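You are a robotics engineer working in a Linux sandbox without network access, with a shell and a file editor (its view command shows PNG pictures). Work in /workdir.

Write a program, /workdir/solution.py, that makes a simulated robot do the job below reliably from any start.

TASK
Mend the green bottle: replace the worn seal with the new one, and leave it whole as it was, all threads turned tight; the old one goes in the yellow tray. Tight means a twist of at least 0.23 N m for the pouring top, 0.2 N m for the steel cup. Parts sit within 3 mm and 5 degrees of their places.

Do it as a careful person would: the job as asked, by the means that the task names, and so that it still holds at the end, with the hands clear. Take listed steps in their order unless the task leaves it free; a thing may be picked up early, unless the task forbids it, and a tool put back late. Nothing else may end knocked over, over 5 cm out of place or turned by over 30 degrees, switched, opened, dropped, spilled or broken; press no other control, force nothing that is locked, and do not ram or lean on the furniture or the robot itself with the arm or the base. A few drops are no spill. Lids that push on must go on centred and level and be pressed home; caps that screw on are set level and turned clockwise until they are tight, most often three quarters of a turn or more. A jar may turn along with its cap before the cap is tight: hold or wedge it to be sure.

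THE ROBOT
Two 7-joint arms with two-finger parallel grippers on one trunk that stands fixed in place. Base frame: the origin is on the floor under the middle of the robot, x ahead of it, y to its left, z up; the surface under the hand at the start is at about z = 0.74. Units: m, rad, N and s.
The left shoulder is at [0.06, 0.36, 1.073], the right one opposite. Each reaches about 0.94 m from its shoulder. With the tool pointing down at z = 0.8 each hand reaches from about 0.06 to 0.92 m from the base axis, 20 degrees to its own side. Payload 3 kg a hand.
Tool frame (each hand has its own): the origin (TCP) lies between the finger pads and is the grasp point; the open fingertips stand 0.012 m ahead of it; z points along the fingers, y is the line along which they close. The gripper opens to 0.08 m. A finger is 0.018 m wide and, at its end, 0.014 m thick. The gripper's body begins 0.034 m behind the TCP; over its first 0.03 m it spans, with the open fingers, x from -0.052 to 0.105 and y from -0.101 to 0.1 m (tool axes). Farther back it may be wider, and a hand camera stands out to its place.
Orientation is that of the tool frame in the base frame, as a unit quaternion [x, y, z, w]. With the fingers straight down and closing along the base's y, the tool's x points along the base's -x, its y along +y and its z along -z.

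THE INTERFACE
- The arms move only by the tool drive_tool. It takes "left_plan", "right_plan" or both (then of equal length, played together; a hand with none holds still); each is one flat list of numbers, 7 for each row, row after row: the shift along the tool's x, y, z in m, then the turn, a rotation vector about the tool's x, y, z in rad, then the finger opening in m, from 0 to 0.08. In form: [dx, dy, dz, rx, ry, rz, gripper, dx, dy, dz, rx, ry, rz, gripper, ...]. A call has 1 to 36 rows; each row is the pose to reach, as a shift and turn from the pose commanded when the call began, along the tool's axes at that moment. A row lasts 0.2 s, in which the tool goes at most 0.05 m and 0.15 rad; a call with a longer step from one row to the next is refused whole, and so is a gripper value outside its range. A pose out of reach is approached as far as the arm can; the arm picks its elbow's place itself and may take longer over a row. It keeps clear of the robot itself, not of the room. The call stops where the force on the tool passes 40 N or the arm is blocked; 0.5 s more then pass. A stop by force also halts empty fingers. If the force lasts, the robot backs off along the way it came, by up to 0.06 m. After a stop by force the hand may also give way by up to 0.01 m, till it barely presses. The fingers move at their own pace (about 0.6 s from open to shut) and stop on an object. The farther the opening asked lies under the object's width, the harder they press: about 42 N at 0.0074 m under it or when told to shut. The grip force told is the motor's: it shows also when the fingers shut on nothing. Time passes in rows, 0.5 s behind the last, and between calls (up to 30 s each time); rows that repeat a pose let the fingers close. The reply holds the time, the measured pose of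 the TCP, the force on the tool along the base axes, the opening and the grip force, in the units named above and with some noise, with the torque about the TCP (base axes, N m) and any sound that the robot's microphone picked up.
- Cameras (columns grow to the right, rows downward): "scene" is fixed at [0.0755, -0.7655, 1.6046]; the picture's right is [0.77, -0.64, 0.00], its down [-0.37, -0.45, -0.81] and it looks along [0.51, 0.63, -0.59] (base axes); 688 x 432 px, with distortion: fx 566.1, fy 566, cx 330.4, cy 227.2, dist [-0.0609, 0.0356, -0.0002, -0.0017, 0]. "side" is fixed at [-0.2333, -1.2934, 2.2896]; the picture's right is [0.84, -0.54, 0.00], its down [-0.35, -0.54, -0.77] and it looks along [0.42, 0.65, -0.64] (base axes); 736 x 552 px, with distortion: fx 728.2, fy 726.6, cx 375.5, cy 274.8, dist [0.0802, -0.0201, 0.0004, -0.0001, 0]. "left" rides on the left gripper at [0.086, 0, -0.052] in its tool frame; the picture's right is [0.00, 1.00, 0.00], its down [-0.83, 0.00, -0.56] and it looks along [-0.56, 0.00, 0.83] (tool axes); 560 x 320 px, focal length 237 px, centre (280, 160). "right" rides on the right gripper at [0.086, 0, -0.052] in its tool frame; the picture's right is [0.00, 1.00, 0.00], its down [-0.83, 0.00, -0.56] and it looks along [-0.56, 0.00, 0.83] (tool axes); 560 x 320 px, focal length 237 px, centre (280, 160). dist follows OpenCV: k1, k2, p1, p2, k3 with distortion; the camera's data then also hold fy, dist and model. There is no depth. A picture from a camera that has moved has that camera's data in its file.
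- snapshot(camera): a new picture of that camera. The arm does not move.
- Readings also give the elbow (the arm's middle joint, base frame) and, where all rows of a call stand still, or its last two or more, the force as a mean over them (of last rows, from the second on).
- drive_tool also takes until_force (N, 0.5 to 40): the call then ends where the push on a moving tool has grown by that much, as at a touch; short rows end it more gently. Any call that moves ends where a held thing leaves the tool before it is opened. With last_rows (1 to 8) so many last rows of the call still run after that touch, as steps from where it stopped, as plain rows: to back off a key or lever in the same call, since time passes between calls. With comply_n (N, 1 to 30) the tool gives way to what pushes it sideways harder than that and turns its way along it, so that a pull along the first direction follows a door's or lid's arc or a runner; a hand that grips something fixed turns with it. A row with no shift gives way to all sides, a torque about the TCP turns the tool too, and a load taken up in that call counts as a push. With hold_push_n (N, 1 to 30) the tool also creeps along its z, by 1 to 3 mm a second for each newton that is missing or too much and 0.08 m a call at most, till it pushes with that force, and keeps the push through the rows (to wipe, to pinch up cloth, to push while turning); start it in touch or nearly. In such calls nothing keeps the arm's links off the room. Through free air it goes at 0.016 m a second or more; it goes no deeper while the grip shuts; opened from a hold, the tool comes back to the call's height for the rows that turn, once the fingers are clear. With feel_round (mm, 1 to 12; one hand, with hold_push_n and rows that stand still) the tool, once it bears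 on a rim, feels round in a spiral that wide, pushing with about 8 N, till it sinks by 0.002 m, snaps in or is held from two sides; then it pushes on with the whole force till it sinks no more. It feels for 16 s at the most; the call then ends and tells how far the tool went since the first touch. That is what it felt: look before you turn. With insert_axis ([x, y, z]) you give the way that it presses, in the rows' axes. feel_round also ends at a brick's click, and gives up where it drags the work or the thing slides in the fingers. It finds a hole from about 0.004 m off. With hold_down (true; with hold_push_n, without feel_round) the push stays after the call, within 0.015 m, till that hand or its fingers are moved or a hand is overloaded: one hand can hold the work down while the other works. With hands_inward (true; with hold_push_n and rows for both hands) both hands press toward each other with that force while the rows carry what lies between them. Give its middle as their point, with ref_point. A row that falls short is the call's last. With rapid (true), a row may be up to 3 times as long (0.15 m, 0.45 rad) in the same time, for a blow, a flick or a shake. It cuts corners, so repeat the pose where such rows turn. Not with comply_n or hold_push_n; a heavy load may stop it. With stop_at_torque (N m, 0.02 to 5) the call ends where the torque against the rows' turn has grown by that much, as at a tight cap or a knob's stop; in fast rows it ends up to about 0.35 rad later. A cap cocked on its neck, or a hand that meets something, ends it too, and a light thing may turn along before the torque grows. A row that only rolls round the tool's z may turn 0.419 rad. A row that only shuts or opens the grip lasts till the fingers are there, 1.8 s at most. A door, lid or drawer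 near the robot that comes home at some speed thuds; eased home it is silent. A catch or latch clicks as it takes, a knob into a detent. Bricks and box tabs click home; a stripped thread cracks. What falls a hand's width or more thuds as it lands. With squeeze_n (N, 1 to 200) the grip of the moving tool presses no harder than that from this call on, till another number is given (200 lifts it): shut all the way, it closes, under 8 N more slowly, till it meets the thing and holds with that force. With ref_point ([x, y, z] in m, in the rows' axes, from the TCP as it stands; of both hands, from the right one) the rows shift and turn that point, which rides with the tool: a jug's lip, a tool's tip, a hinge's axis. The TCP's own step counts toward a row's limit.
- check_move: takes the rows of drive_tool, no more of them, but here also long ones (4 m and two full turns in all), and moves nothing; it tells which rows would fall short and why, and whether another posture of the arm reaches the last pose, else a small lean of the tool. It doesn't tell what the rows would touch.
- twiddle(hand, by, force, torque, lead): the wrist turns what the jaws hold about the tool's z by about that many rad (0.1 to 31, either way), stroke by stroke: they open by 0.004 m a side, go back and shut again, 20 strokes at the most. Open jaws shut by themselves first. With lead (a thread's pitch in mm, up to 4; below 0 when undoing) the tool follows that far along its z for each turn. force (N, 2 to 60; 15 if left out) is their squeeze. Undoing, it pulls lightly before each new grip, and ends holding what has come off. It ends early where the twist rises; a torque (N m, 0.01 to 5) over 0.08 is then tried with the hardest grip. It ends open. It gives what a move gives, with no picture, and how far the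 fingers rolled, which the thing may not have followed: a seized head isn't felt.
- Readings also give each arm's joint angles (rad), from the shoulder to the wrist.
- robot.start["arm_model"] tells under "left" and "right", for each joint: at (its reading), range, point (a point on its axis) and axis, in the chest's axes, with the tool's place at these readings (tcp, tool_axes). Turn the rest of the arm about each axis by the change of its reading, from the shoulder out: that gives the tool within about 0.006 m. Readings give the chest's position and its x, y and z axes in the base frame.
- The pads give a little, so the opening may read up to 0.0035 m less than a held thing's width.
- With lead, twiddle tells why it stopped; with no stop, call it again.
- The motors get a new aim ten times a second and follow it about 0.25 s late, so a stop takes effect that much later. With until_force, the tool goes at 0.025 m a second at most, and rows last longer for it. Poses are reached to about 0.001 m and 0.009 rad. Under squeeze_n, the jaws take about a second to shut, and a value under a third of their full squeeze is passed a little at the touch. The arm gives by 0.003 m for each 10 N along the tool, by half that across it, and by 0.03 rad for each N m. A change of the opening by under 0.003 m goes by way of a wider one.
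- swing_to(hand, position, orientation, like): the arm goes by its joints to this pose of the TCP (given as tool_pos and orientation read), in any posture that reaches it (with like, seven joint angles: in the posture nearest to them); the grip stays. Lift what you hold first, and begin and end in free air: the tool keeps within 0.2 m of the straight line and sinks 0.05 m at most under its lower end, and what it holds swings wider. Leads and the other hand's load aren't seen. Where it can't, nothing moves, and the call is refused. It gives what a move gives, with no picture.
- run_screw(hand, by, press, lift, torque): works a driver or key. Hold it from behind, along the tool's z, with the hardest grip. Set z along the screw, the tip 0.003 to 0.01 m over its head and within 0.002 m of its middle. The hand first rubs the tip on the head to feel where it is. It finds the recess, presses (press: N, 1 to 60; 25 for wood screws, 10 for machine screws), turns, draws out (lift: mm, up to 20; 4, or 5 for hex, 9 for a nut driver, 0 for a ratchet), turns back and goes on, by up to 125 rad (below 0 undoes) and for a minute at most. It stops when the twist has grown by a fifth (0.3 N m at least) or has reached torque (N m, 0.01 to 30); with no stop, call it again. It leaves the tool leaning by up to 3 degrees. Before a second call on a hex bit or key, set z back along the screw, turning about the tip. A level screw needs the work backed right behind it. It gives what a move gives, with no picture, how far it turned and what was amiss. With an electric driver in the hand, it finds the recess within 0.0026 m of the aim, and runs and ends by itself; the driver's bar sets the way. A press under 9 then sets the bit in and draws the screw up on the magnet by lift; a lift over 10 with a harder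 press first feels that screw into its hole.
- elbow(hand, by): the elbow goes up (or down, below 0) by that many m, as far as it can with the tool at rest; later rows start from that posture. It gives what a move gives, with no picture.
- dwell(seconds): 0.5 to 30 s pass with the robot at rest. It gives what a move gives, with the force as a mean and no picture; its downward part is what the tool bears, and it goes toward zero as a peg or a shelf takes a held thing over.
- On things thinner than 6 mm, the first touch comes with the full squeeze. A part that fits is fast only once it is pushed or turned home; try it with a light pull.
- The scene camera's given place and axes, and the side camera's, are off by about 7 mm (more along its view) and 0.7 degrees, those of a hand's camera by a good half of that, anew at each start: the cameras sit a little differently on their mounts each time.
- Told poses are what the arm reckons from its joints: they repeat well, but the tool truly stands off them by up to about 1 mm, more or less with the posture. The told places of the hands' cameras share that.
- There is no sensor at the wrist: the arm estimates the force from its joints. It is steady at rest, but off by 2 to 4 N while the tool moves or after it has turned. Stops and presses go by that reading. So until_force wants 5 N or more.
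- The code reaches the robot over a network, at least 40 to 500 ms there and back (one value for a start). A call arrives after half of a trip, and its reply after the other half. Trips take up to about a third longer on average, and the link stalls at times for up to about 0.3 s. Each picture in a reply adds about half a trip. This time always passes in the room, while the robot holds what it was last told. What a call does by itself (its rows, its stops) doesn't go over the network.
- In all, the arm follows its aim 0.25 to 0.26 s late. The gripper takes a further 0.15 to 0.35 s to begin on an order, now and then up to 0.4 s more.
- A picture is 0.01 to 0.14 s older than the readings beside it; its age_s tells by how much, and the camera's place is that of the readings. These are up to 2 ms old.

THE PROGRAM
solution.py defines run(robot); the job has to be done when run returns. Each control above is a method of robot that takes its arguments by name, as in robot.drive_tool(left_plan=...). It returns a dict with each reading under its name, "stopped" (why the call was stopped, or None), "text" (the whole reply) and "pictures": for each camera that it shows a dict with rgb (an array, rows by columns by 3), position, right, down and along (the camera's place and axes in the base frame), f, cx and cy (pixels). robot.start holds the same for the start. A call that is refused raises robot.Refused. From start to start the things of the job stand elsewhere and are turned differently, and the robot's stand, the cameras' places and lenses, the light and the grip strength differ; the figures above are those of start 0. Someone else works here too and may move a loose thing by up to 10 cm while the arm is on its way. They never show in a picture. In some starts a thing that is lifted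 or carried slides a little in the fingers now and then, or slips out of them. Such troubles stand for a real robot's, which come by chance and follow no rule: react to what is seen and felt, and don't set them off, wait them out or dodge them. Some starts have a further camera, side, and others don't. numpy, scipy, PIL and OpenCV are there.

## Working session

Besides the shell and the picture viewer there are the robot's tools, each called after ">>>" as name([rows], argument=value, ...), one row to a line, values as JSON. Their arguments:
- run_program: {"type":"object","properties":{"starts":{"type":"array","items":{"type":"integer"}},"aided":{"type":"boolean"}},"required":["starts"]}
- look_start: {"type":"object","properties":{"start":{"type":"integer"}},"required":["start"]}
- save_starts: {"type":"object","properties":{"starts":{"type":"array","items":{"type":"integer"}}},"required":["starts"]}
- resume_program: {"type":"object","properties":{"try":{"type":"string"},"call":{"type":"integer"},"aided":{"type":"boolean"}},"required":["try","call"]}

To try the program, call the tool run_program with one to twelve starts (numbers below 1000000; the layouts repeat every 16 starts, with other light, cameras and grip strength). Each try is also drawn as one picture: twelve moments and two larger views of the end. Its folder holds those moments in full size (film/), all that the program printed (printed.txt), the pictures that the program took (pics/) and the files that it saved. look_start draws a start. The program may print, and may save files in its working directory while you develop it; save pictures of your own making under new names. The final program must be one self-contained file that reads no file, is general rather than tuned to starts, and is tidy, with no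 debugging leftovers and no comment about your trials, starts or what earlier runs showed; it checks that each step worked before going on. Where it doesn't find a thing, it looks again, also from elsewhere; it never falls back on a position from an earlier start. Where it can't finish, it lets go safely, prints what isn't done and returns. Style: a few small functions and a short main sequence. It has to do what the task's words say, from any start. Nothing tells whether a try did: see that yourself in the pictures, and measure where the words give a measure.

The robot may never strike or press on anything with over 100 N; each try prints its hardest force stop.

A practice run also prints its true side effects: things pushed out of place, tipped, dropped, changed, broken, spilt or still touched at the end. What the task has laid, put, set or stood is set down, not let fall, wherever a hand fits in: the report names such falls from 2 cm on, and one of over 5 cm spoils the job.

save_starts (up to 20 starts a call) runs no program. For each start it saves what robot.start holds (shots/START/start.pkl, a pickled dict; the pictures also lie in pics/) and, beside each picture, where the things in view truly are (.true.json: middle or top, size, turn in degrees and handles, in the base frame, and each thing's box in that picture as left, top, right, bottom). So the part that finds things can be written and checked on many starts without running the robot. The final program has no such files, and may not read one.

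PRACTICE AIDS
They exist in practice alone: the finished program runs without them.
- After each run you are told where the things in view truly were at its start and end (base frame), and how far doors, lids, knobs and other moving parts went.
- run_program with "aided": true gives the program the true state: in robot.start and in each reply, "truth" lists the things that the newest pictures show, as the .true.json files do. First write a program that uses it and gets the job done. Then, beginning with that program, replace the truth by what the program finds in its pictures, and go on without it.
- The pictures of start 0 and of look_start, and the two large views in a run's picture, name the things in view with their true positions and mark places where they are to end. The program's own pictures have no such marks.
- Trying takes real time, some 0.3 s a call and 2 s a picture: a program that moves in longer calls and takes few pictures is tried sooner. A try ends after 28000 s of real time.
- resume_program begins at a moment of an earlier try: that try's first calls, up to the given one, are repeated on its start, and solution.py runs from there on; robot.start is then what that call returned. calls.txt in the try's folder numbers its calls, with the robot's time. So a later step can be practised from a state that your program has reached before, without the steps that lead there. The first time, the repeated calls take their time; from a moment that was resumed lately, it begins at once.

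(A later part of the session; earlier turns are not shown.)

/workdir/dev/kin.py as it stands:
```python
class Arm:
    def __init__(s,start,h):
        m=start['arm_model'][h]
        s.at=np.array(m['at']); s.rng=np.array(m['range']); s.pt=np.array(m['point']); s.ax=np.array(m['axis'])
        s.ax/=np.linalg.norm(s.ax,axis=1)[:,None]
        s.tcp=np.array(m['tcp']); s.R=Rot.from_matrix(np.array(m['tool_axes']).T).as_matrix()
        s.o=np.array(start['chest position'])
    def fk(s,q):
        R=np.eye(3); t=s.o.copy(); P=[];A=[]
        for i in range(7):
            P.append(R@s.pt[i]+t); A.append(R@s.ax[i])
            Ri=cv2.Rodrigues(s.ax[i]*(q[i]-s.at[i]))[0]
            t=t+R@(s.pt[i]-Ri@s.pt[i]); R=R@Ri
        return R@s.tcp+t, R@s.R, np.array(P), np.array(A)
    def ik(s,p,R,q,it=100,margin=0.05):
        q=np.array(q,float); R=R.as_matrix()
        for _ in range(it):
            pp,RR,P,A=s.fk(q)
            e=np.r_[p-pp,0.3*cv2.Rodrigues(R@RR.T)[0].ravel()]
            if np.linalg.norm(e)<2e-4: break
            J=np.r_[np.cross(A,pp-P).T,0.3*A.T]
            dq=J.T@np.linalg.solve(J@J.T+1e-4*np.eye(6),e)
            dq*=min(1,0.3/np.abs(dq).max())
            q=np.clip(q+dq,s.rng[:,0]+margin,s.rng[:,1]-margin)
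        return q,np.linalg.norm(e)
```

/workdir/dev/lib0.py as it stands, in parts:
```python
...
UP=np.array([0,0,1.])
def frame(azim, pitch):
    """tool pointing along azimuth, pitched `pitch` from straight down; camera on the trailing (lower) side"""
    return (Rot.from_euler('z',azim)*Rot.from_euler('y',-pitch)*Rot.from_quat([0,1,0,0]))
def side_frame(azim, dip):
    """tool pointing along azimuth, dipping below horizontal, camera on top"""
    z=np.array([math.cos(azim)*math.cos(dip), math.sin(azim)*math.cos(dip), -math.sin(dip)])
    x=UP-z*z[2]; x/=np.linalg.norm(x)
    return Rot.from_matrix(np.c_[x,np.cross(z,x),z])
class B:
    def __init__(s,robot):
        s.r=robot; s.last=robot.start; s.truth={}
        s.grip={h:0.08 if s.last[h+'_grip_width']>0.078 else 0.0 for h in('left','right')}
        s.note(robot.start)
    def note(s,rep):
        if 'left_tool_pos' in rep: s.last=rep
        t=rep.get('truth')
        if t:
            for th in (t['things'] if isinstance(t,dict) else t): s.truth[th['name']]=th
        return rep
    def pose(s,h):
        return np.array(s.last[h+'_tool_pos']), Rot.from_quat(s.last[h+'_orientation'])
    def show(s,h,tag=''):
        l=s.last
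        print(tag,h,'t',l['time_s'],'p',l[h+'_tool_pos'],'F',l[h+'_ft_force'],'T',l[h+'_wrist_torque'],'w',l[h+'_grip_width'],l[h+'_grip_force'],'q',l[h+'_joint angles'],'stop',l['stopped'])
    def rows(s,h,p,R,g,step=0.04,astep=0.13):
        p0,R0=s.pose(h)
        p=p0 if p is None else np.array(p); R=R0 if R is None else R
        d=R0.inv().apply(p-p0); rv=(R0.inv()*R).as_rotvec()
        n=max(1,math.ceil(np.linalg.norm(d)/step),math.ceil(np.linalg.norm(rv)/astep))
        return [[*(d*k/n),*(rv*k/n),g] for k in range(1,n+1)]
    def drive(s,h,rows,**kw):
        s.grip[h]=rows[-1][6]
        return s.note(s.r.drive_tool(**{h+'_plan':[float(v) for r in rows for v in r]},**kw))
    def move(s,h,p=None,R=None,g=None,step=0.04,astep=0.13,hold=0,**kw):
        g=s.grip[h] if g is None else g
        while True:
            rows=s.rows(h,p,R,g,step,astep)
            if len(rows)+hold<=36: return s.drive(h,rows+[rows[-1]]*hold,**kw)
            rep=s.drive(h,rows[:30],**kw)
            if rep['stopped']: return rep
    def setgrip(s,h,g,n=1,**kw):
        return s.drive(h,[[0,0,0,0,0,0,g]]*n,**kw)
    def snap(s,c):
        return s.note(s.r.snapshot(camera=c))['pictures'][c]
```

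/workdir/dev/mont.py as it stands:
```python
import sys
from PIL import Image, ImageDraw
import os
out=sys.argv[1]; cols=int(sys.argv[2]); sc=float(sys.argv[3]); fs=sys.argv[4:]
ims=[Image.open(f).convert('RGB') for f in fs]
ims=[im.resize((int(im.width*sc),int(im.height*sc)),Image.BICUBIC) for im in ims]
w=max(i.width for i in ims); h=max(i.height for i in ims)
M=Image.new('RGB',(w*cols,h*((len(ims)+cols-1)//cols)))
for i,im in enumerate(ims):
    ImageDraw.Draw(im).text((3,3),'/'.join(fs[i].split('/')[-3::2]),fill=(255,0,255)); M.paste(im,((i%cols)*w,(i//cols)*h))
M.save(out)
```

View /tmp/m.png

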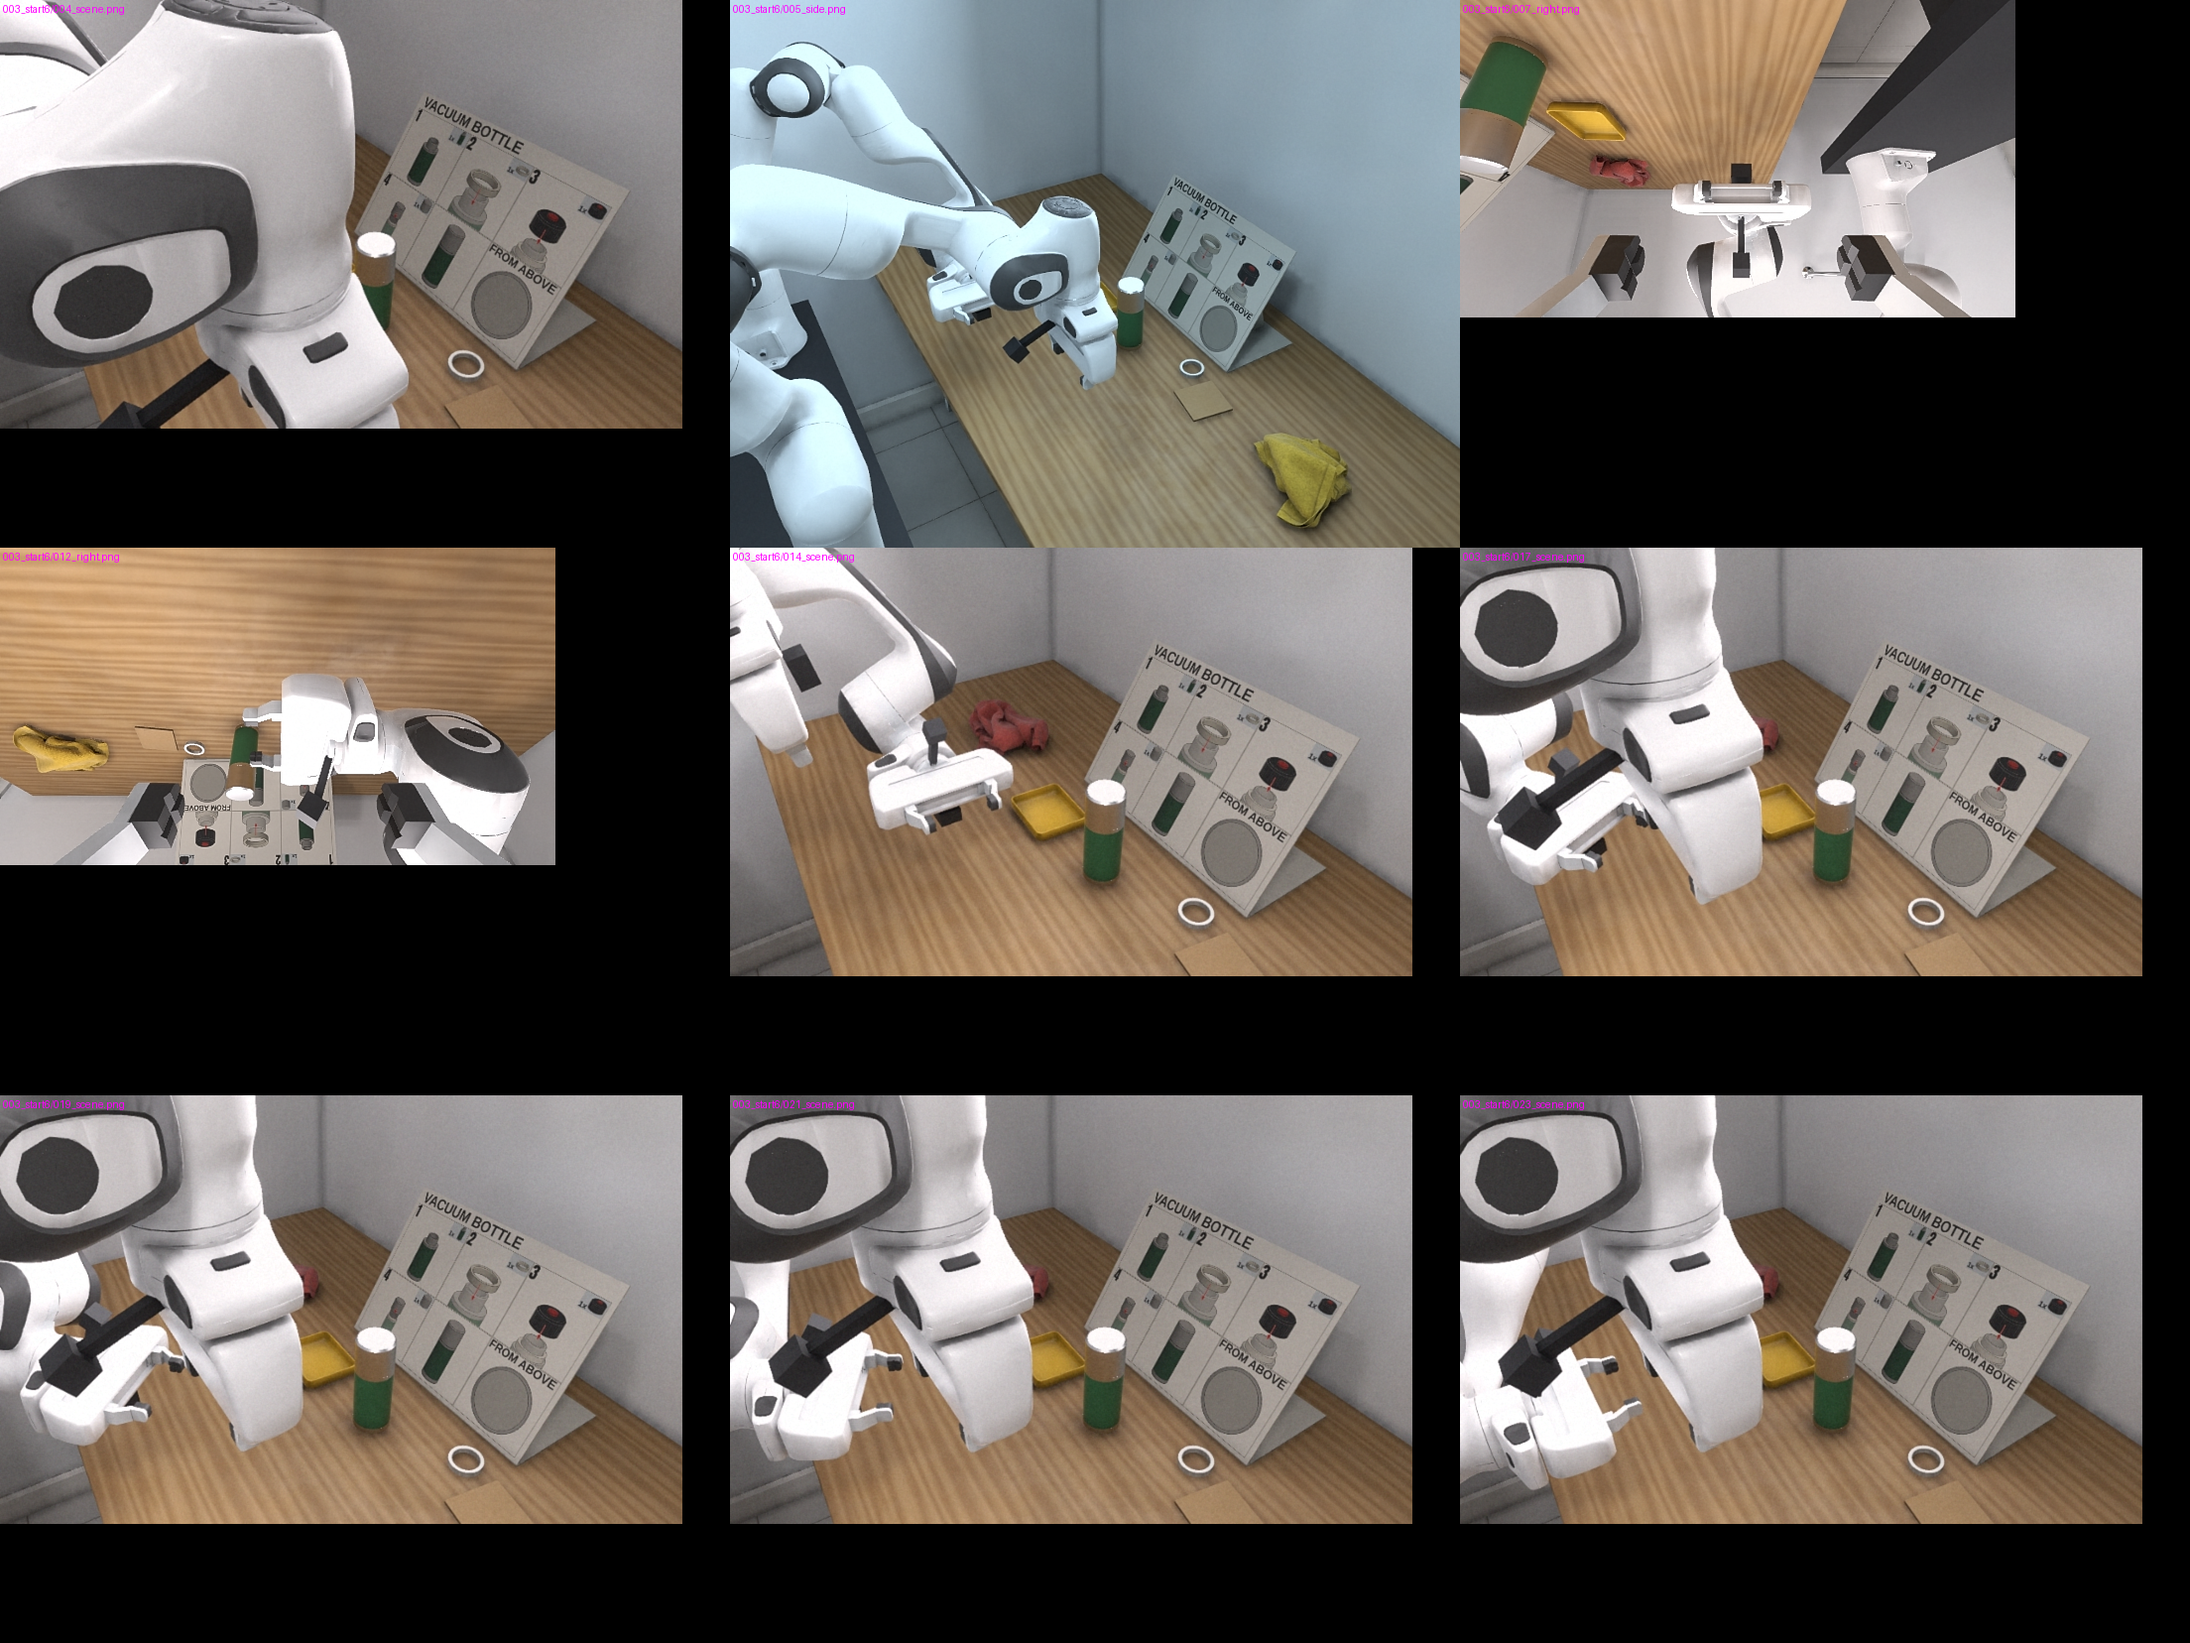

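```bash
cd /workdir/dev; cat > e3.py <<'E'
def run(robot):
    b=B(robot)
    L=Arm(robot.start,'left')
    c=np.array(b.truth['vacuum bottle']['centre']); c[2]=0
    az=math.radians(-60); R=side_frame(az,math.radians(5)); u=np.array([math.cos(az),math.sin(az),0])
    b.move('right',[0.5,-0.15,1.05],frame(0.5,0))
    p=c-0.10*u+0.92*UP
    q,e=L.ik(p,R,[0.0,0.5,0.25,2.3,2.2,1.2,0.1]); print(q,e)
    b.note(robot.swing_to(hand='left',position=list(p),orientation=list(R.as_quat()),like=list(q))); b.show('left')
    b.move('left',c-0.10*u+0.80*UP,R); b.show('left'); b.snap('left')
    b.move('left',c-0.05*u+0.80*UP,R); b.show('left'); b.snap('left')
    b.move('left',c-0.003*u+0.80*UP,R,step=0.01); b.show('left'); b.snap('left')
    b.setgrip('left',0.0); b.show('left'); b.snap('left')
    b.move('right',c+0.97*UP,frame(math.radians(75),0)); b.show('right'); b.snap('right')
    b.move('right',c+0.888*UP,frame(math.radians(75),0),step=0.015); b.show('right'); b.snap('right')
    b.setgrip('right',0.0); b.show('right'); b.show('left'); b.snap('right'); b.snap('left'); b.snap('scene')
    for i in range(12):
        b.drive('right',[[0,0,0,0,0,-0.06*k,0] for k in (1,2,2)]); b.show('right'); print('    L',b.last['left_ft_force'],b.last['left_wrist_torque'], [l for l in b.last['text'].split('\n') if 'sound' in l or 'heard' in l])
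    print(b.last['text'])
    b.snap('left'); b.snap('scene'); print(b.truth)
E
cat lib0.py kin.py e3.py > ../solution.py
```

```text
(no output)
```

>>> run_program(starts=[0], aided=true)

```text
start 0: the program ran to its end; ended at 34 s after 32 calls; force stops 0; side effects: tea flask is still touched; flask cup is still touched; picture: runs/004_start0/film.png
truly, at the start (base frame, m): vacuum bottle middle [0.599, 0.133, 0.808], turned -84.0 degrees; new seal middle [0.695, -0.121, 0.75], turned -10.0 degrees; steel cup middle [0.599, 0.133, 0.881], turned -84.0 degrees; scrap tray top [0.724, 0.284, 0.744], turned -94.0 degrees; seal card middle [0.643, -0.109, 0.743], turned -79.0 degrees
truly, at the end (base frame, m): vacuum bottle middle [0.599, 0.133, 0.809], turned -84.0 degrees; new seal middle [0.695, -0.121, 0.75], turned -10.0 degrees; pouring top middle [0.6, 0.133, 0.88], turned -84.0 degrees; steel cup middle [0.6, 0.133, 0.882], turned -2.0 degrees; scrap tray top [0.724, 0.284, 0.744], turned -94.0 degrees; yellow tray middle [0.724, 0.284, 0.751], turned -94.0 degrees; seal card middle [0.643, -0.109, 0.743], turned -79.0 degrees; leaflet middle [0.897, -0.024, 0.873], turned -86.0 degrees
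ngles: [-0.079, 0.716, 0.209, 2.213, 2.136, 1.244, 0.117]
left_elbow: [0.3291, 0.364, 1.258]
right_tool_pos: [0.5991, 0.1326, 0.8891]
right_orientation: [0.98, -0.199, -0.001, -0.002]
right_ft_force: [-3.8, 1.9, 2.6]
right_wrist_torque: [-0.05, 0.45, 0.09]
right_grip_width: 0.0595
right_grip_force: 42.1
right_joint angles: [0.387, 0.829, 0.478, 1.391, -0.405, 1.018, -1.798]
right_elbow: [0.3069, -0.2181, 1.232]
right joints allow a turn about the tool's z of: [4.363, -2.094]
chest position: [-0.0, 0.0, 1.0732]
chest axes: [[1.0, 0.0, 0.0], [0.0, 1.0, 0.0], [0.0, 0.0, 1.0]]
{'vacuum bottle': {'name': 'vacuum bottle', 'centre': [0.599, 0.133, 0.809], 'size': [0.06, 0.06, 0.137], 'yaw': -84.0, 'tilt': 0, 'foot_top_z': [0.74, 0.877]}, 'new seal': {'name': 'new seal', 'centre': [0.695, -0.121, 0.75], 'size': [0.052, 0.052, 0.01], 'yaw': -10.0, 'tilt': 12, 'foot_top_z': [0.738, 0.763]}, 'steel cup': {'name': 'steel cup', 'centre': [0.6, 0.133, 0.882], 'size': [0.06, 0.06, 0.051], 'yaw': -2.0, 'tilt': 0, 'foot_top_z': [0.856, 0.907]}, 'scrap tray': {'name': 'scrap tray', 'top': [0.724, 0.284, 0.744], 'size': [0.114, 0.094], 'yaw': -94.0}, 'seal card': {'name': 'seal card', 'centre': [0.643, -0.109, 0.743], 'size': [0.09, 0.09, 0.006], 'yaw': -79.0, 'tilt': 0, 'foot_top_z': [0.74, 0.746]}, 'yellow baby t-shirt': {'name': 'yellow baby t-shirt', 'centre': [0.723, -0.38, 0.763], 'corners': [[0.622, -0.424, 0.748], [0.778, -0.447, 0.742], [0.798, -0.328, 0.748], [0.698, -0.275, 0.743]], 'top_z': 0.81, 'own_corners': [[0.779, -0.428, 0.775], [0.627, -0.43, 0.742], [0.709, -0.284, 0.741], [0.798, -0.411, 0.767]], 'lies_open': 0.25, 'neck': [0.789, -0.425, 0.742]}, 'yellow tray': {'name': 'yellow tray', 'centre': [0.724, 0.284, 0.751], 'size': [0.12, 0.1, 0.022], 'yaw': -94.0, 'tilt':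 0, 'foot_top_z': [0.74, 0.762]}, 'red baby t-shirt': {'name': 'red baby t-shirt', 'centre': [0.723, 0.567, 0.76], 'corners': [[0.635, 0.52, 0.742], [0.748, 0.457, 0.762], [0.763, 0.676, 0.751], [0.706, 0.687, 0.761]], 'top_z': 0.795, 'own_corners': [[0.679, 0.588, 0.741], [0.711, 0.584, 0.742], [0.661, 0.597, 0.743], [0.754, 0.513, 0.741]], 'lies_open': 0.28, 'neck': [0.731, 0.636, 0.742]}, 'leaflet': {'name': 'leaflet', 'centre': [0.897, -0.024, 0.873], 'size': [0.42, 0.193, 0.265], 'yaw': -86.0, 'tilt': 0, 'foot_top_z': [0.74, 1.005]}, 'pouring top': {'name': 'pouring top', 'centre': [0.6, 0.133, 0.88], 'size': [0.052, 0.052, 0.03], 'yaw': -84.0, 'tilt': 0, 'foot_top_z': [0.865, 0.895]}}
```

```bash
cd /workdir; head -40 runs/004_start0/printed.txt | cut -c1-200; python3 dev/mont.py /tmp/m.png 3 0.8 $(ls runs/004_start0/pics/*.png | grep -v 000_)
```

```text
[-0.1947  0.2674  0.1424  2.5378  1.9783  1.3051  0.2957] 2.527672801319295e-06
 left t 5.0 p [0.5491, 0.2197, 0.9199] F [-0.3, 0.4, 0.6] T [-0.24, 0.31, 0.33] w 0.0801 0.0 q [-0.183, 0.269, 0.131, 2.538, 1.977, 1.311, 0.291] stop None
 left t 6.2 p [0.5475, 0.2196, 0.7999] F [0.2, -0.2, 0.7] T [-0.25, 0.17, 0.4] w 0.0801 0.1 q [-0.187, 0.648, 0.106, 2.379, 1.977, 1.379, 0.084] stop None
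 left t 7.5 p [0.5754, 0.176, 0.8001] F [-1.0, 1.1, 1.7] T [-0.23, 0.45, 0.31] w 0.0801 0.0 q [-0.131, 0.681, 0.164, 2.297, 2.066, 1.311, 0.105] stop None
 left t 9.3 p [0.5969, 0.1354, 0.7997] F [0.2, 0.7, 1.1] T [-0.21, 0.37, 0.22] w 0.0801 0.0 q [-0.079, 0.717, 0.209, 2.215, 2.136, 1.248, 0.113] stop None
 left t 11.3 p [0.597, 0.1356, 0.7997] F [0.0, 0.4, 0.8] T [-0.2, 0.29, 0.3] w 0.0593 41.8 q [-0.079, 0.716, 0.209, 2.215, 2.136, 1.246, 0.113] stop None
 right t 13.8 p [0.5984, 0.1334, 0.969] F [0.1, 0.6, 0.5] T [0.11, -0.02, 0.13] w 0.0801 0.1 q [0.569, 0.689, 0.241, 1.339, -0.173, 1.141, -0.485] stop None
 right t 15.9 p [0.6, 0.1327, 0.8881] F [-0.8, 1.6, 0.0] T [0.08, 0.04, 0.43] w 0.0801 0.1 q [0.569, 0.782, 0.227, 1.398, -0.188, 0.981, -0.468] stop None
 right t 17.9 p [0.5992, 0.133, 0.8886] F [-3.1, 1.3, 0.5] T [0.16, 0.32, 0.32] w 0.0595 41.6 q [0.569, 0.78, 0.227, 1.4, -0.188, 0.979, -0.466] stop None
 left t 17.9 p [0.5973, 0.1354, 0.8002] F [1.6, -0.2, 2.3] T [-0.25, 0.39, 0.29] w 0.0593 42.5 q [-0.079, 0.717, 0.209, 2.213, 2.136, 1.246, 0.117] stop None
 right t 19.8 p [0.599, 0.1328, 0.8886] F [-0.9, 3.2, 0.7] T [0.08, 0.29, -0.13] w 0.0595 41.7 q [0.553, 0.782, 0.248, 1.403, -0.206, 0.979, -0.567] stop None
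    L [1.5, -1.1, 2.6] [-0.34, 0.29, 0.54] []
 right t 21.1 p [0.5991, 0.1327, 0.8887] F [-2.2, 3.8, 0.3] T [0.05, 0.31, 0.05] w 0.0595 41.9 q [0.536, 0.784, 0.271, 1.403, -0.222, 0.981, -0.681] stop None
    L [1.2, -1.5, 2.3] [-0.09, 0.37, 0.58] []
 right t 22.3 p [0.5989, 0.1327, 0.8888] F [-2.5, 3.8, 1.3] T [0.02, 0.36, 0.04] w 0.0595 42.1 q [0.52, 0.787, 0.291, 1.403, -0.243, 0.983, -0.798] stop None
    L [1.9, -1.8, 2.5] [-0.17, 0.38, 0.46] []
 right t 23.5 p [0.5991, 0.1331, 0.8889] F [-4.3, 0.9, -0.1] T [0.06, 0.22, 0.12] w 0.0595 41.8 q [0.506, 0.794, 0.314, 1.396, -0.26, 0.991, -0.909] stop None
    L [2.1, -0.6, 1.9] [-0.21, 0.39, 0.35] []
 right t 24.8 p [0.5989, 0.1329, 0.8889] F [-3.1, 3.1, 0.0] T [-0.02, 0.54, 0.17] w 0.0595 42.5 q [0.49, 0.796, 0.335, 1.396, -0.279, 0.993, -1.021] stop None
    L [1.9, -1.0, 1.8] [-0.39, 0.35, 0.34] []
 right t 26.1 p [0.5988, 0.1327, 0.8889] F [-2.9, 3.4, 0.6] T [-0.15, 0.45, 0.12] w 0.0595 42.5 q [0.475, 0.799, 0.356, 1.4, -0.297, 0.993, -1.133] stop None
    L [1.1, -1.1, 0.0] [-0.28, 0.27, 0.38] []
 right t 27.3 p [0.5993, 0.133, 0.8891] F [-4.9, 1.8, 0.6] T [0.03, 0.44, 0.08] w 0.0595 41.8 q [0.461, 0.808, 0.377, 1.389, -0.314, 1.005, -1.246] stop None
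    L [2.7, -1.2, -0.1] [-0.38, 0.4, 0.31] []
 right t 28.6 p [0.5988, 0.1326, 0.8891] F [-2.8, 2.7, 2.7] T [-0.16, 0.63, 0.09] w 0.0595 41.6 q [0.445, 0.808, 0.398, 1.396, -0.333, 1.0, -1.354] stop None
    L [2.0, -1.2, -0.2] [-0.18, 0.37, 0.47] []
 right t 29.8 p [0.5987, 0.1327, 0.8891] F [-4.9, 1.1, 1.0] T [0.24, 0.57, 0.17] w 0.0595 42.1 q [0.431, 0.813, 0.417, 1.396, -0.353, 1.005, -1.464] stop None
    L [0.8, -1.2, 1.3] [-0.18, 0.32, 0.45] []
 right t 31.1 p [0.5988, 0.1328, 0.889] F [-4.5, 0.7, 2.2] T [0.01, 0.71, 0.19] w 0.0595 41.8 q [0.417, 0.819, 0.436, 1.393, -0.372, 1.011, -1.574] stop None
    L [2.4, -1.1, 0.5] [-0.22, 0.3, 0.43] []
 right t 32.3 p [0.5988, 0.1323, 0.889] F [-0.9, 2.5, 1.1] T [-0.02, 0.59, 0.23] w 0.0595 41.8 q [0.4, 0.822, 0.459, 1.396, -0.387, 1.009, -1.688] stop None
    L [3.0, -1.8, -0.1] [-0.37, 0.14, 0.41] []
 right t 33.5 p [0.5991, 0.1326, 0.8891] F [-3.8, 1.9, 2.6] T [-0.05, 0.45, 0.09] w 0.0595 42.1 q [0.387, 0.829, 0.478, 1.391, -0.405, 1.018, -1.798] stop None
    L [2.6, -1.1, 0.4] [-0.3, 0.26, 0.38] []
time_s: 33.5
left_tool_pos: [0.5975, 0.1355, 0.8003]
left_orientation: [0.64, -0.367, 0.584, 0.339]
left_ft_force: [2.6, -1.1, 0.4]
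left_wrist_torque: [-0.3, 0.26, 0.38]
left_grip_width: 0.0593
```

View /tmp/m.png

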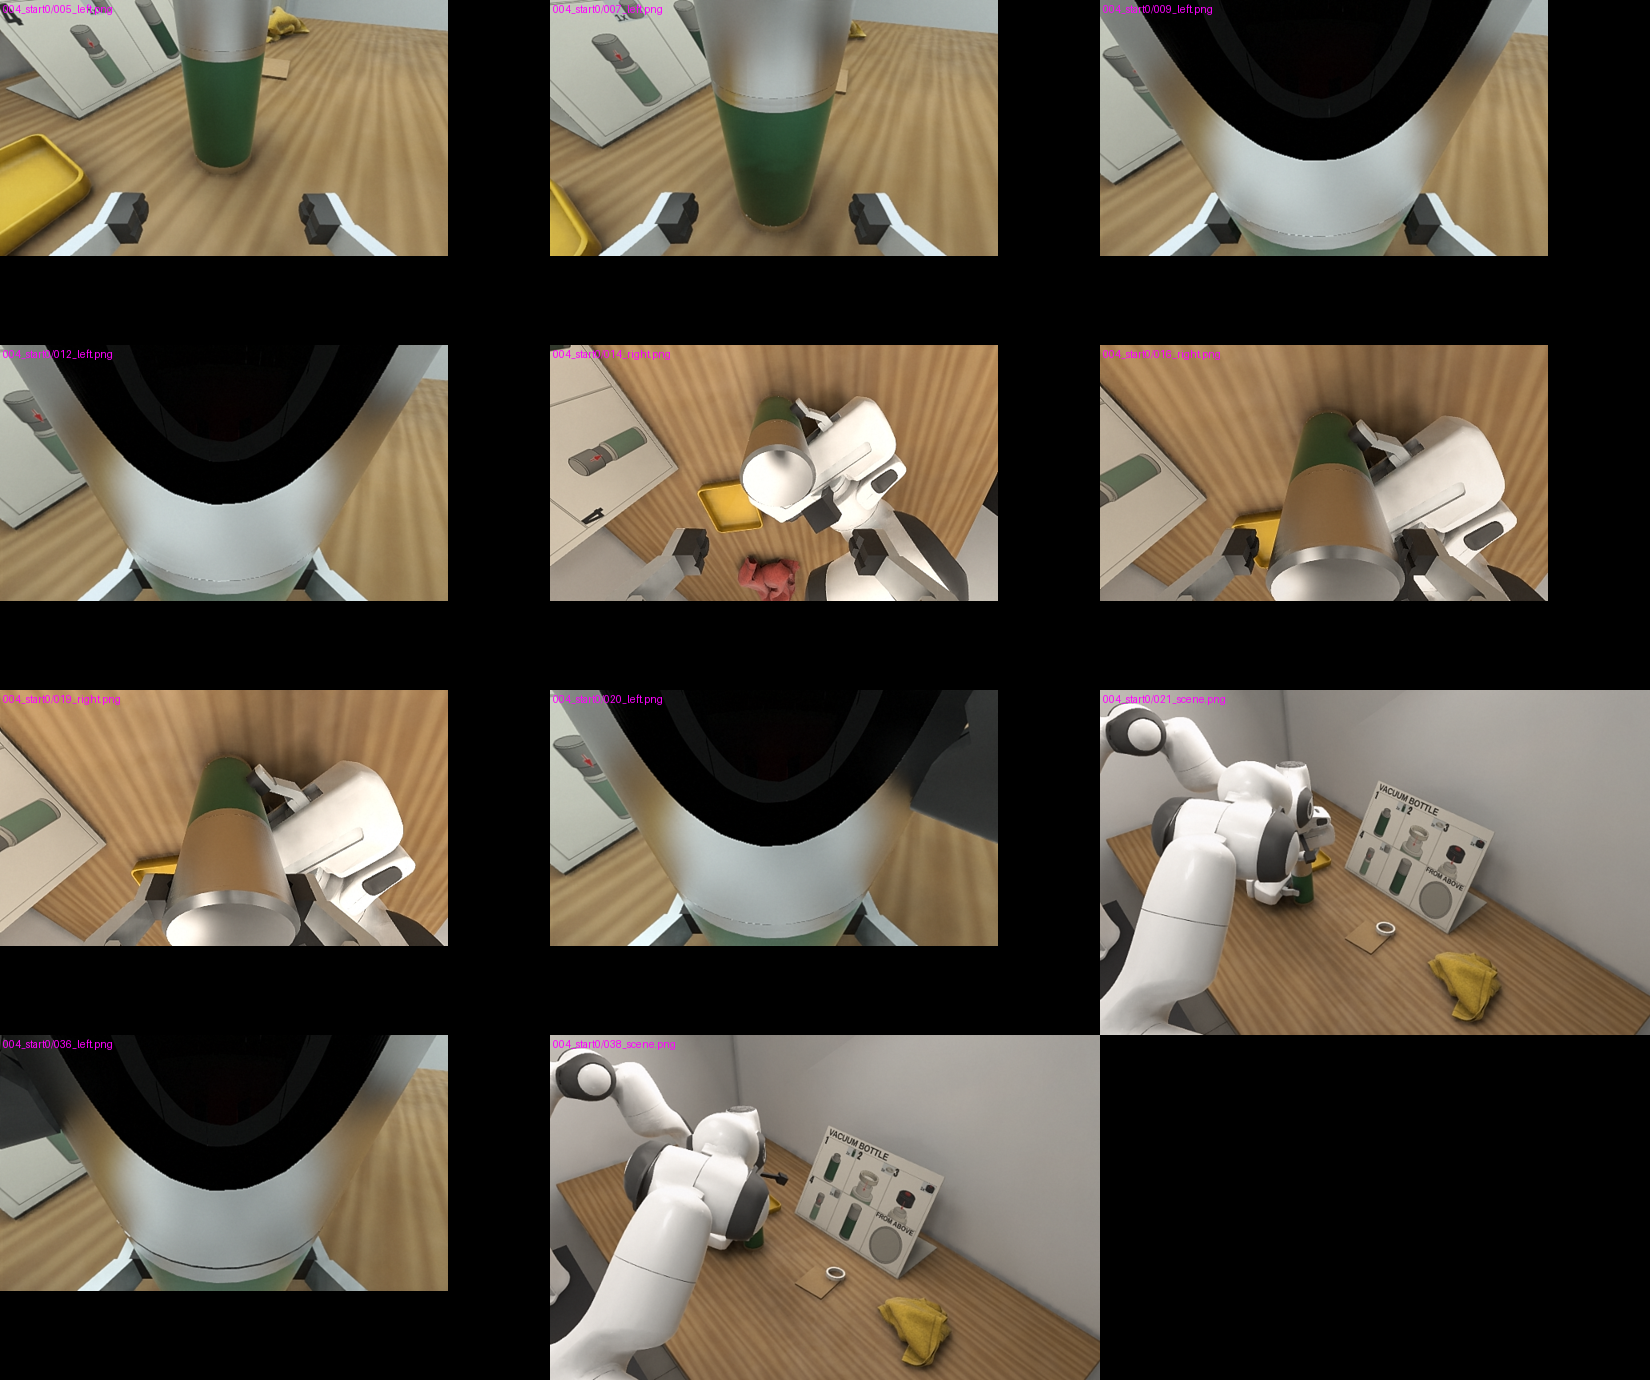

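```bash
cd /workdir/dev; python3 - <<'E'
s=open('lib0.py').read()
s=s.replace("        s.note(robot.start)\n","        s.note(robot.start); s.cmd={h:s.meas(h) for h in('left','right')}\n")
s=s.replace("    def pose(s,h):\n","    def pose(s,h): return s.cmd[h]\n    def sync(s,h): s.cmd[h]=s.meas(h)\n    def tr(s,*names):\n        for n in names:\n            t=s.truth.get(n)\n            if t: print('      ',n,t['centre'],t['yaw'],t['tilt'],t['size'])\n    def meas(s,h):\n")
s=s.replace("        return s.note(s.r.drive_tool(**{h+'_plan':[float(v) for r in rows for v in r]},**kw))\n",
"""        rep=s.note(s.r.drive_tool(**{h+'_plan':[float(v) for r in rows for v in r]},**kw))
        p,R=s.cmd[h]; s.cmd[h]=(p+R.apply(rows[-1][:3]),R*Rot.from_rotvec(rows[-1][3:6]))
        if rep['stopped'] or 'hold_push_n' in kw or 'comply_n' in kw: s.sync(h)
        extra=[l for l in rep['text'].split('\\n') if not l.startswith(('time_s','left','right','chest'))]
        if extra: print('   >>',extra)
        return rep
""")
s=s.replace("'q',l[h+'_joint angles'],","")
open('lib0.py','w').write(s)
E
cat > e4.py <<'E'
def run(robot):
    b=B(robot); r='right'
    c=np.array([0.599,0.133,0])
    z=0.889
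    for i in range(8):
        b.setgrip(r,0.072)
        b.move(r,c+z*UP,frame(math.radians(75),0),astep=0.4)
        b.setgrip(r,0.0)
        b.move(r,c+(z+0.0008)*UP,frame(math.radians(165),0),astep=0.14); b.show(r,'turned'); b.tr('steel cup','vacuum bottle')
        f0=b.last['right_ft_force'][2]
        b.move(r,c+(z+0.005)*UP,hold=2); b.show(r,'pull'); b.show('left');b.tr('steel cup','vacuum bottle')
        if b.last['right_ft_force'][2]-f0>-3.5: print('free?'); break
        b.move(r,c+(z+0.0008)*UP)
    b.snap('left')
    b.move(r,c+(z+0.02)*UP,step=0.004,until_force=10); b.show(r); b.snap('left'); b.tr('steel cup','vacuum bottle','pouring top')
E
cat lib0.py kin.py e4.py > ../solution.py
```

```text
(no output)
```

>>> resume_program(try="004_start0", call=30, aided=true)

```text
start 0: the program ran to its end; ended at 114 s after 50 calls; force stops 0; side effects: tea flask is still touched; flask cup is still touched; picture: runs/005_start0/film.png
truly, at the start (base frame, m): vacuum bottle middle [0.599, 0.133, 0.808], turned -84.0 degrees; new seal middle [0.695, -0.121, 0.75], turned -10.0 degrees; steel cup middle [0.599, 0.133, 0.881], turned -84.0 degrees; scrap tray top [0.724, 0.284, 0.744], turned -94.0 degrees; seal card middle [0.643, -0.109, 0.743], turned -79.0 degrees
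truly, at the end (base frame, m): vacuum bottle middle [0.599, 0.132, 0.809], turned -85.0 degrees; new seal middle [0.695, -0.121, 0.75], turned -10.0 degrees; pouring top middle [0.599, 0.133, 0.88], turned -85.0 degrees; steel cup middle [0.599, 0.133, 0.906], turned -4.0 degrees; worn seal middle [0.599, 0.133, 0.86], turned -85.0 degrees; scrap tray top [0.724, 0.284, 0.744], turned -94.0 degrees; yellow tray middle [0.724, 0.284, 0.751], turned -94.0 degrees; seal card middle [0.643, -0.109, 0.743], turned -79.0 degrees; leaflet middle [0.897, -0.024, 0.873], turned -86.0 degrees
.809] -85.0 0 [0.06, 0.06, 0.137]
pull right t 82.9 p [0.5991, 0.133, 0.8898] F [-2.4, 3.6, -6.5] T [-0.04, 0.47, 0.15] w 0.0585 42.3 stop None
 left t 82.9 p [0.5979, 0.1356, 0.801] F [1.3, 1.1, 4.8] T [-0.22, 0.35, 0.33] w 0.0593 42.0 stop None
       steel cup [0.6, 0.133, 0.887] 86.0 0 [0.06, 0.06, 0.051]
       vacuum bottle [0.599, 0.133, 0.81] -85.0 0 [0.06, 0.06, 0.137]
turned right t 91.9 p [0.5988, 0.1328, 0.8889] F [-3.9, 1.0, 0.0] T [0.49, 0.58, -0.07] w 0.0585 42.4 stop None
       steel cup [0.599, 0.133, 0.886] 177.0 0 [0.06, 0.06, 0.051]
       vacuum bottle [0.599, 0.132, 0.809] -85.0 0 [0.06, 0.06, 0.137]
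pull right t 93.1 p [0.599, 0.1332, 0.8903] F [-2.1, 0.8, -8.0] T [0.49, 0.38, 0.04] w 0.0585 41.8 stop None
 left t 93.1 p [0.5979, 0.1355, 0.8013] F [0.7, 0.4, 4.2] T [-0.53, 0.19, 0.31] w 0.0593 42.4 stop None
       steel cup [0.6, 0.133, 0.887] 176.0 0 [0.06, 0.06, 0.051]
       vacuum bottle [0.599, 0.133, 0.81] -85.0 0 [0.06, 0.06, 0.137]
turned right t 101.5 p [0.5989, 0.1329, 0.8891] F [-3.6, 2.4, 1.2] T [0.36, 0.6, 0.35] w 0.0585 41.9 stop None
       steel cup [0.599, 0.133, 0.887] -94.0 0 [0.06, 0.06, 0.051]
       vacuum bottle [0.599, 0.132, 0.809] -85.0 0 [0.06, 0.06, 0.137]
pull right t 102.7 p [0.5991, 0.1331, 0.8903] F [-1.8, 1.8, -6.0] T [0.25, 0.35, 0.44] w 0.0585 42.5 stop None
 left t 102.7 p [0.5979, 0.1352, 0.8013] F [1.0, -0.8, 7.4] T [0.12, 0.46, 0.3] w 0.0593 42.5 stop None
       steel cup [0.599, 0.133, 0.888] -94.0 0 [0.06, 0.06, 0.051]
       vacuum bottle [0.599, 0.132, 0.81] -85.0 0 [0.06, 0.06, 0.137]
turned right t 111.1 p [0.5989, 0.1332, 0.8887] F [-2.4, 2.5, 0.0] T [-0.19, 0.4, 0.13] w 0.0585 41.7 stop None
       steel cup [0.599, 0.133, 0.887] -4.0 1 [0.06, 0.06, 0.051]
       vacuum bottle [0.599, 0.132, 0.809] -85.0 0 [0.06, 0.06, 0.137]
pull right t 112.3 p [0.5993, 0.1332, 0.893] F [-0.5, 3.5, -0.8] T [-0.16, 0.33, -0.06] w 0.0585 41.9 stop None
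 left t 112.3 p [0.597, 0.1357, 0.8001] F [0.3, -0.8, 2.4] T [-0.1, 0.13, 0.26] w 0.0593 41.7 stop None
       steel cup [0.599, 0.133, 0.891] -4.0 1 [0.06, 0.06, 0.051]
       vacuum bottle [0.599, 0.132, 0.809] -85.0 0 [0.06, 0.06, 0.137]
free?
 right t 114.0 p [0.5992, 0.1328, 0.908] F [0.7, -0.3, -0.1] T [0.16, 0.12, 0.12] w 0.0585 42.1 stop None
       steel cup [0.599, 0.133, 0.906] -4.0 1 [0.06, 0.06, 0.051]
       vacuum bottle [0.599, 0.132, 0.809] -85.0 0 [0.06, 0.06, 0.137]
       pouring top [0.599, 0.133, 0.88] -85.0 0 [0.052, 0.052, 0.03]
```

```bash
cd /workdir; cat runs/005_start0/printed.txt | cut -c1-150 | head -40; cat runs/005_start0/calls.txt | sed -n 28,45p; python3 dev/mont.py /tmp/m.png 2 1 $(ls runs/005_start0/pics/*.png | tail -2)
```

```text
turned right t 41.9 p [0.5985, 0.1332, 0.8888] F [-5.0, 3.3, 0.5] T [0.29, 0.28, 0.03] w 0.0585 42.0 stop None
       steel cup [0.6, 0.133, 0.882] 88.0 0 [0.06, 0.06, 0.051]
       vacuum bottle [0.599, 0.133, 0.809] -84.0 0 [0.06, 0.06, 0.137]
pull right t 43.2 p [0.5989, 0.133, 0.8897] F [-4.5, 1.9, -3.5] T [0.32, 0.32, 0.04] w 0.0585 41.9 stop None
 left t 43.2 p [0.598, 0.1354, 0.8008] F [1.9, 0.0, 0.9] T [-0.65, 0.29, 0.43] w 0.0593 42.5 stop None
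       steel cup [0.6, 0.133, 0.883] 87.0 1 [0.06, 0.06, 0.051]
       vacuum bottle [0.599, 0.132, 0.809] -84.0 1 [0.06, 0.06, 0.137]
turned right t 52.7 p [0.599, 0.1329, 0.889] F [-4.9, 4.1, 0.0] T [0.13, 0.51, 0.15] w 0.0585 42.0 stop None
       steel cup [0.6, 0.133, 0.883] 178.0 0 [0.06, 0.06, 0.051]
       vacuum bottle [0.599, 0.133, 0.809] -84.0 0 [0.06, 0.06, 0.137]
pull right t 53.9 p [0.5988, 0.1331, 0.8904] F [-2.0, 1.8, -8.0] T [0.41, 0.59, 0.1] w 0.0585 42.1 stop None
 left t 53.9 p [0.5977, 0.1357, 0.8012] F [0.5, 2.0, 5.4] T [-0.43, 0.25, 0.23] w 0.0593 42.1 stop None
       steel cup [0.599, 0.133, 0.884] 177.0 0 [0.06, 0.06, 0.051]
       vacuum bottle [0.599, 0.133, 0.81] -84.0 0 [0.06, 0.06, 0.137]
turned right t 62.2 p [0.5989, 0.1334, 0.8897] F [-4.8, 2.5, 4.2] T [0.07, 0.63, 0.14] w 0.0585 41.7 stop None
       steel cup [0.6, 0.133, 0.884] -93.0 1 [0.06, 0.06, 0.051]
       vacuum bottle [0.599, 0.133, 0.809] -84.0 1 [0.06, 0.06, 0.137]
pull right t 63.5 p [0.5988, 0.133, 0.8902] F [-1.8, 1.7, -4.8] T [0.31, 0.51, 0.12] w 0.0585 42.1 stop None
 left t 63.5 p [0.5978, 0.1353, 0.8004] F [1.8, 0.2, 2.7] T [-0.33, 0.35, 0.37] w 0.0593 42.0 stop None
       steel cup [0.6, 0.133, 0.884] -93.0 0 [0.06, 0.06, 0.051]
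       vacuum bottle [0.599, 0.132, 0.809] -84.0 0 [0.06, 0.06, 0.137]
turned right t 72.0 p [0.5986, 0.133, 0.8894] F [-3.7, 4.6, -0.8] T [0.12, 0.38, 0.17] w 0.0585 41.8 stop None
       steel cup [0.599, 0.133, 0.885] -3.0 0 [0.06, 0.06, 0.051]
       vacuum bottle [0.599, 0.133, 0.809] -84.0 0 [0.06, 0.06, 0.137]
pull right t 73.2 p [0.5991, 0.1334, 0.8906] F [-2.8, 4.2, -7.9] T [0.02, 0.25, 0.25] w 0.0585 41.6 stop None
 left t 73.2 p [0.598, 0.1354, 0.8008] F [1.1, -1.1, 6.7] T [-0.16, 0.55, 0.38] w 0.0593 42.3 stop None
       steel cup [0.6, 0.133, 0.886] -3.0 1 [0.06, 0.06, 0.051]
       vacuum bottle [0.599, 0.132, 0.81] -85.0 1 [0.06, 0.06, 0.137]
turned right t 81.6 p [0.5986, 0.133, 0.8886] F [-4.1, 2.9, 1.1] T [-0.04, 0.77, 0.11] w 0.0585 42.3 stop None
       steel cup [0.599, 0.133, 0.885] 86.0 0 [0.06, 0.06, 0.051]
       vacuum bottle [0.599, 0.133, 0.809] -85.0 0 [0.06, 0.06, 0.137]
pull right t 82.9 p [0.5991, 0.133, 0.8898] F [-2.4, 3.6, -6.5] T [-0.04, 0.47, 0.15] w 0.0585 42.3 stop None
 left t 82.9 p [0.5979, 0.1356, 0.801] F [1.3, 1.1, 4.8] T [-0.22, 0.35, 0.33] w 0.0593 42.0 stop None
       steel cup [0.6, 0.133, 0.887] 86.0 0 [0.06, 0.06, 0.051]
       vacuum bottle [0.599, 0.133, 0.81] -85.0 0 [0.06, 0.06, 0.137]
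turned right t 91.9 p [0.5988, 0.1328, 0.8889] F [-3.9, 1.0, 0.0] T [0.49, 0.58, -0.07] w 0.0585 42.4 stop None
       steel cup [0.599, 0.133, 0.886] 177.0 0 [0.06, 0.06, 0.051]
       vacuum bottle [0.599, 0.132, 0.809] -85.0 0 [0.06, 0.06, 0.137]
pull right t 93.1 p [0.599, 0.1332, 0.8903] F [-2.1, 0.8, -8.0] T [0.49, 0.38, 0.04] w 0.0585 41.8 stop None
 left t 93.1 p [0.5979, 0.1355, 0.8013] F [0.7, 0.4, 4.2] T [-0.53, 0.19, 0.31] w 0.0593 42.4 stop None
28 31.1 s drive_tool
29 32.3 s drive_tool
30 33.5 s drive_tool
31 35.6 s drive_tool
32 37.1 s drive_tool
33 38.9 s drive_tool
34 41.9 s drive_tool
35 43.2 s drive_tool
36 44.0 s drive_tool
37 46.4 s drive_tool
38 47.9 s drive_tool
39 49.6 s drive_tool
40 52.7 s drive_tool
41 53.9 s drive_tool
42 54.8 s drive_tool
43 56.0 s drive_tool
44 57.5 s drive_tool
45 59.2 s drive_tool
```

View /tmp/m.png

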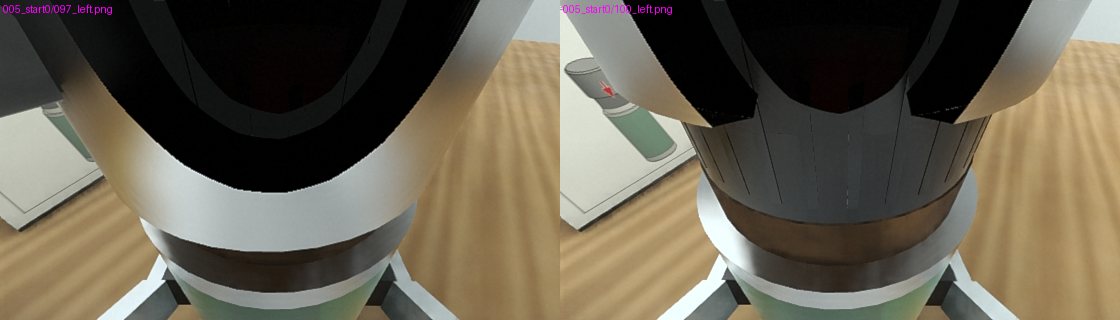

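```bash
cd /workdir/dev; cat > e5.py <<'E'
def run(robot):
    b=B(robot); r='right'
    c=np.array([0.599,0.133,0]); D=lambda a:frame(math.radians(a),0)
    b.move(r,c+0.96*UP,D(165)); b.snap('left')
    b.move(r,[0.45,-0.15,0.96],D(0)); b.snap(r)
    b.move(r,[0.45,-0.15,0.775],D(0))
    b.move(r,[0.45,-0.15,0.760],step=0.003,until_force=6); b.show(r,'down'); b.tr('steel cup')
    b.setgrip(r,0.08); b.snap(r)
    b.move(r,[0.45,-0.15,0.85]); b.snap(r); b.tr('steel cup')
    b.move(r,[0.45,-0.15,0.97]);b.move(r,c+0.96*UP,D(120)); b.snap(r)
    z=0.885
    b.move(r,c+z*UP,D(75),g=0.066,step=0.02); b.snap(r)
    for i in range(12):
        b.move(r,c+z*UP,D(75),astep=0.4)
        b.setgrip(r,0.0)
        if i==0:
            b.snap(r)
            for k in range(4):
                print(b.note(robot.dwell(seconds=2))['right_wrist_torque'],b.last['left_wrist_torque'])
        b.move(r,c+(z+0.0008)*UP,D(165),astep=0.14); b.show(r,'turned')
        f0=b.last['right_ft_force'][2]
        b.move(r,c+(z+0.006)*UP,hold=2); b.show(r,'pull'); b.tr('pouring top','vacuum bottle')
        if b.last['right_tool_pos'][2]-z>0.0045: print('free?'); break
        b.move(r,c+(z+0.0008)*UP)
        b.setgrip(r,0.066)
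    b.snap('left')
    b.move(r,c+(z+0.04)*UP,step=0.004,until_force=10); b.show(r); b.snap('left'); b.snap(r); b.tr('worn seal','vacuum bottle','pouring top')
E
cat lib0.py kin.py e5.py > ../solution.py; tail -1 ../runs/005_start0/calls.txt
```

```text
80 114.2 s snapshot
```

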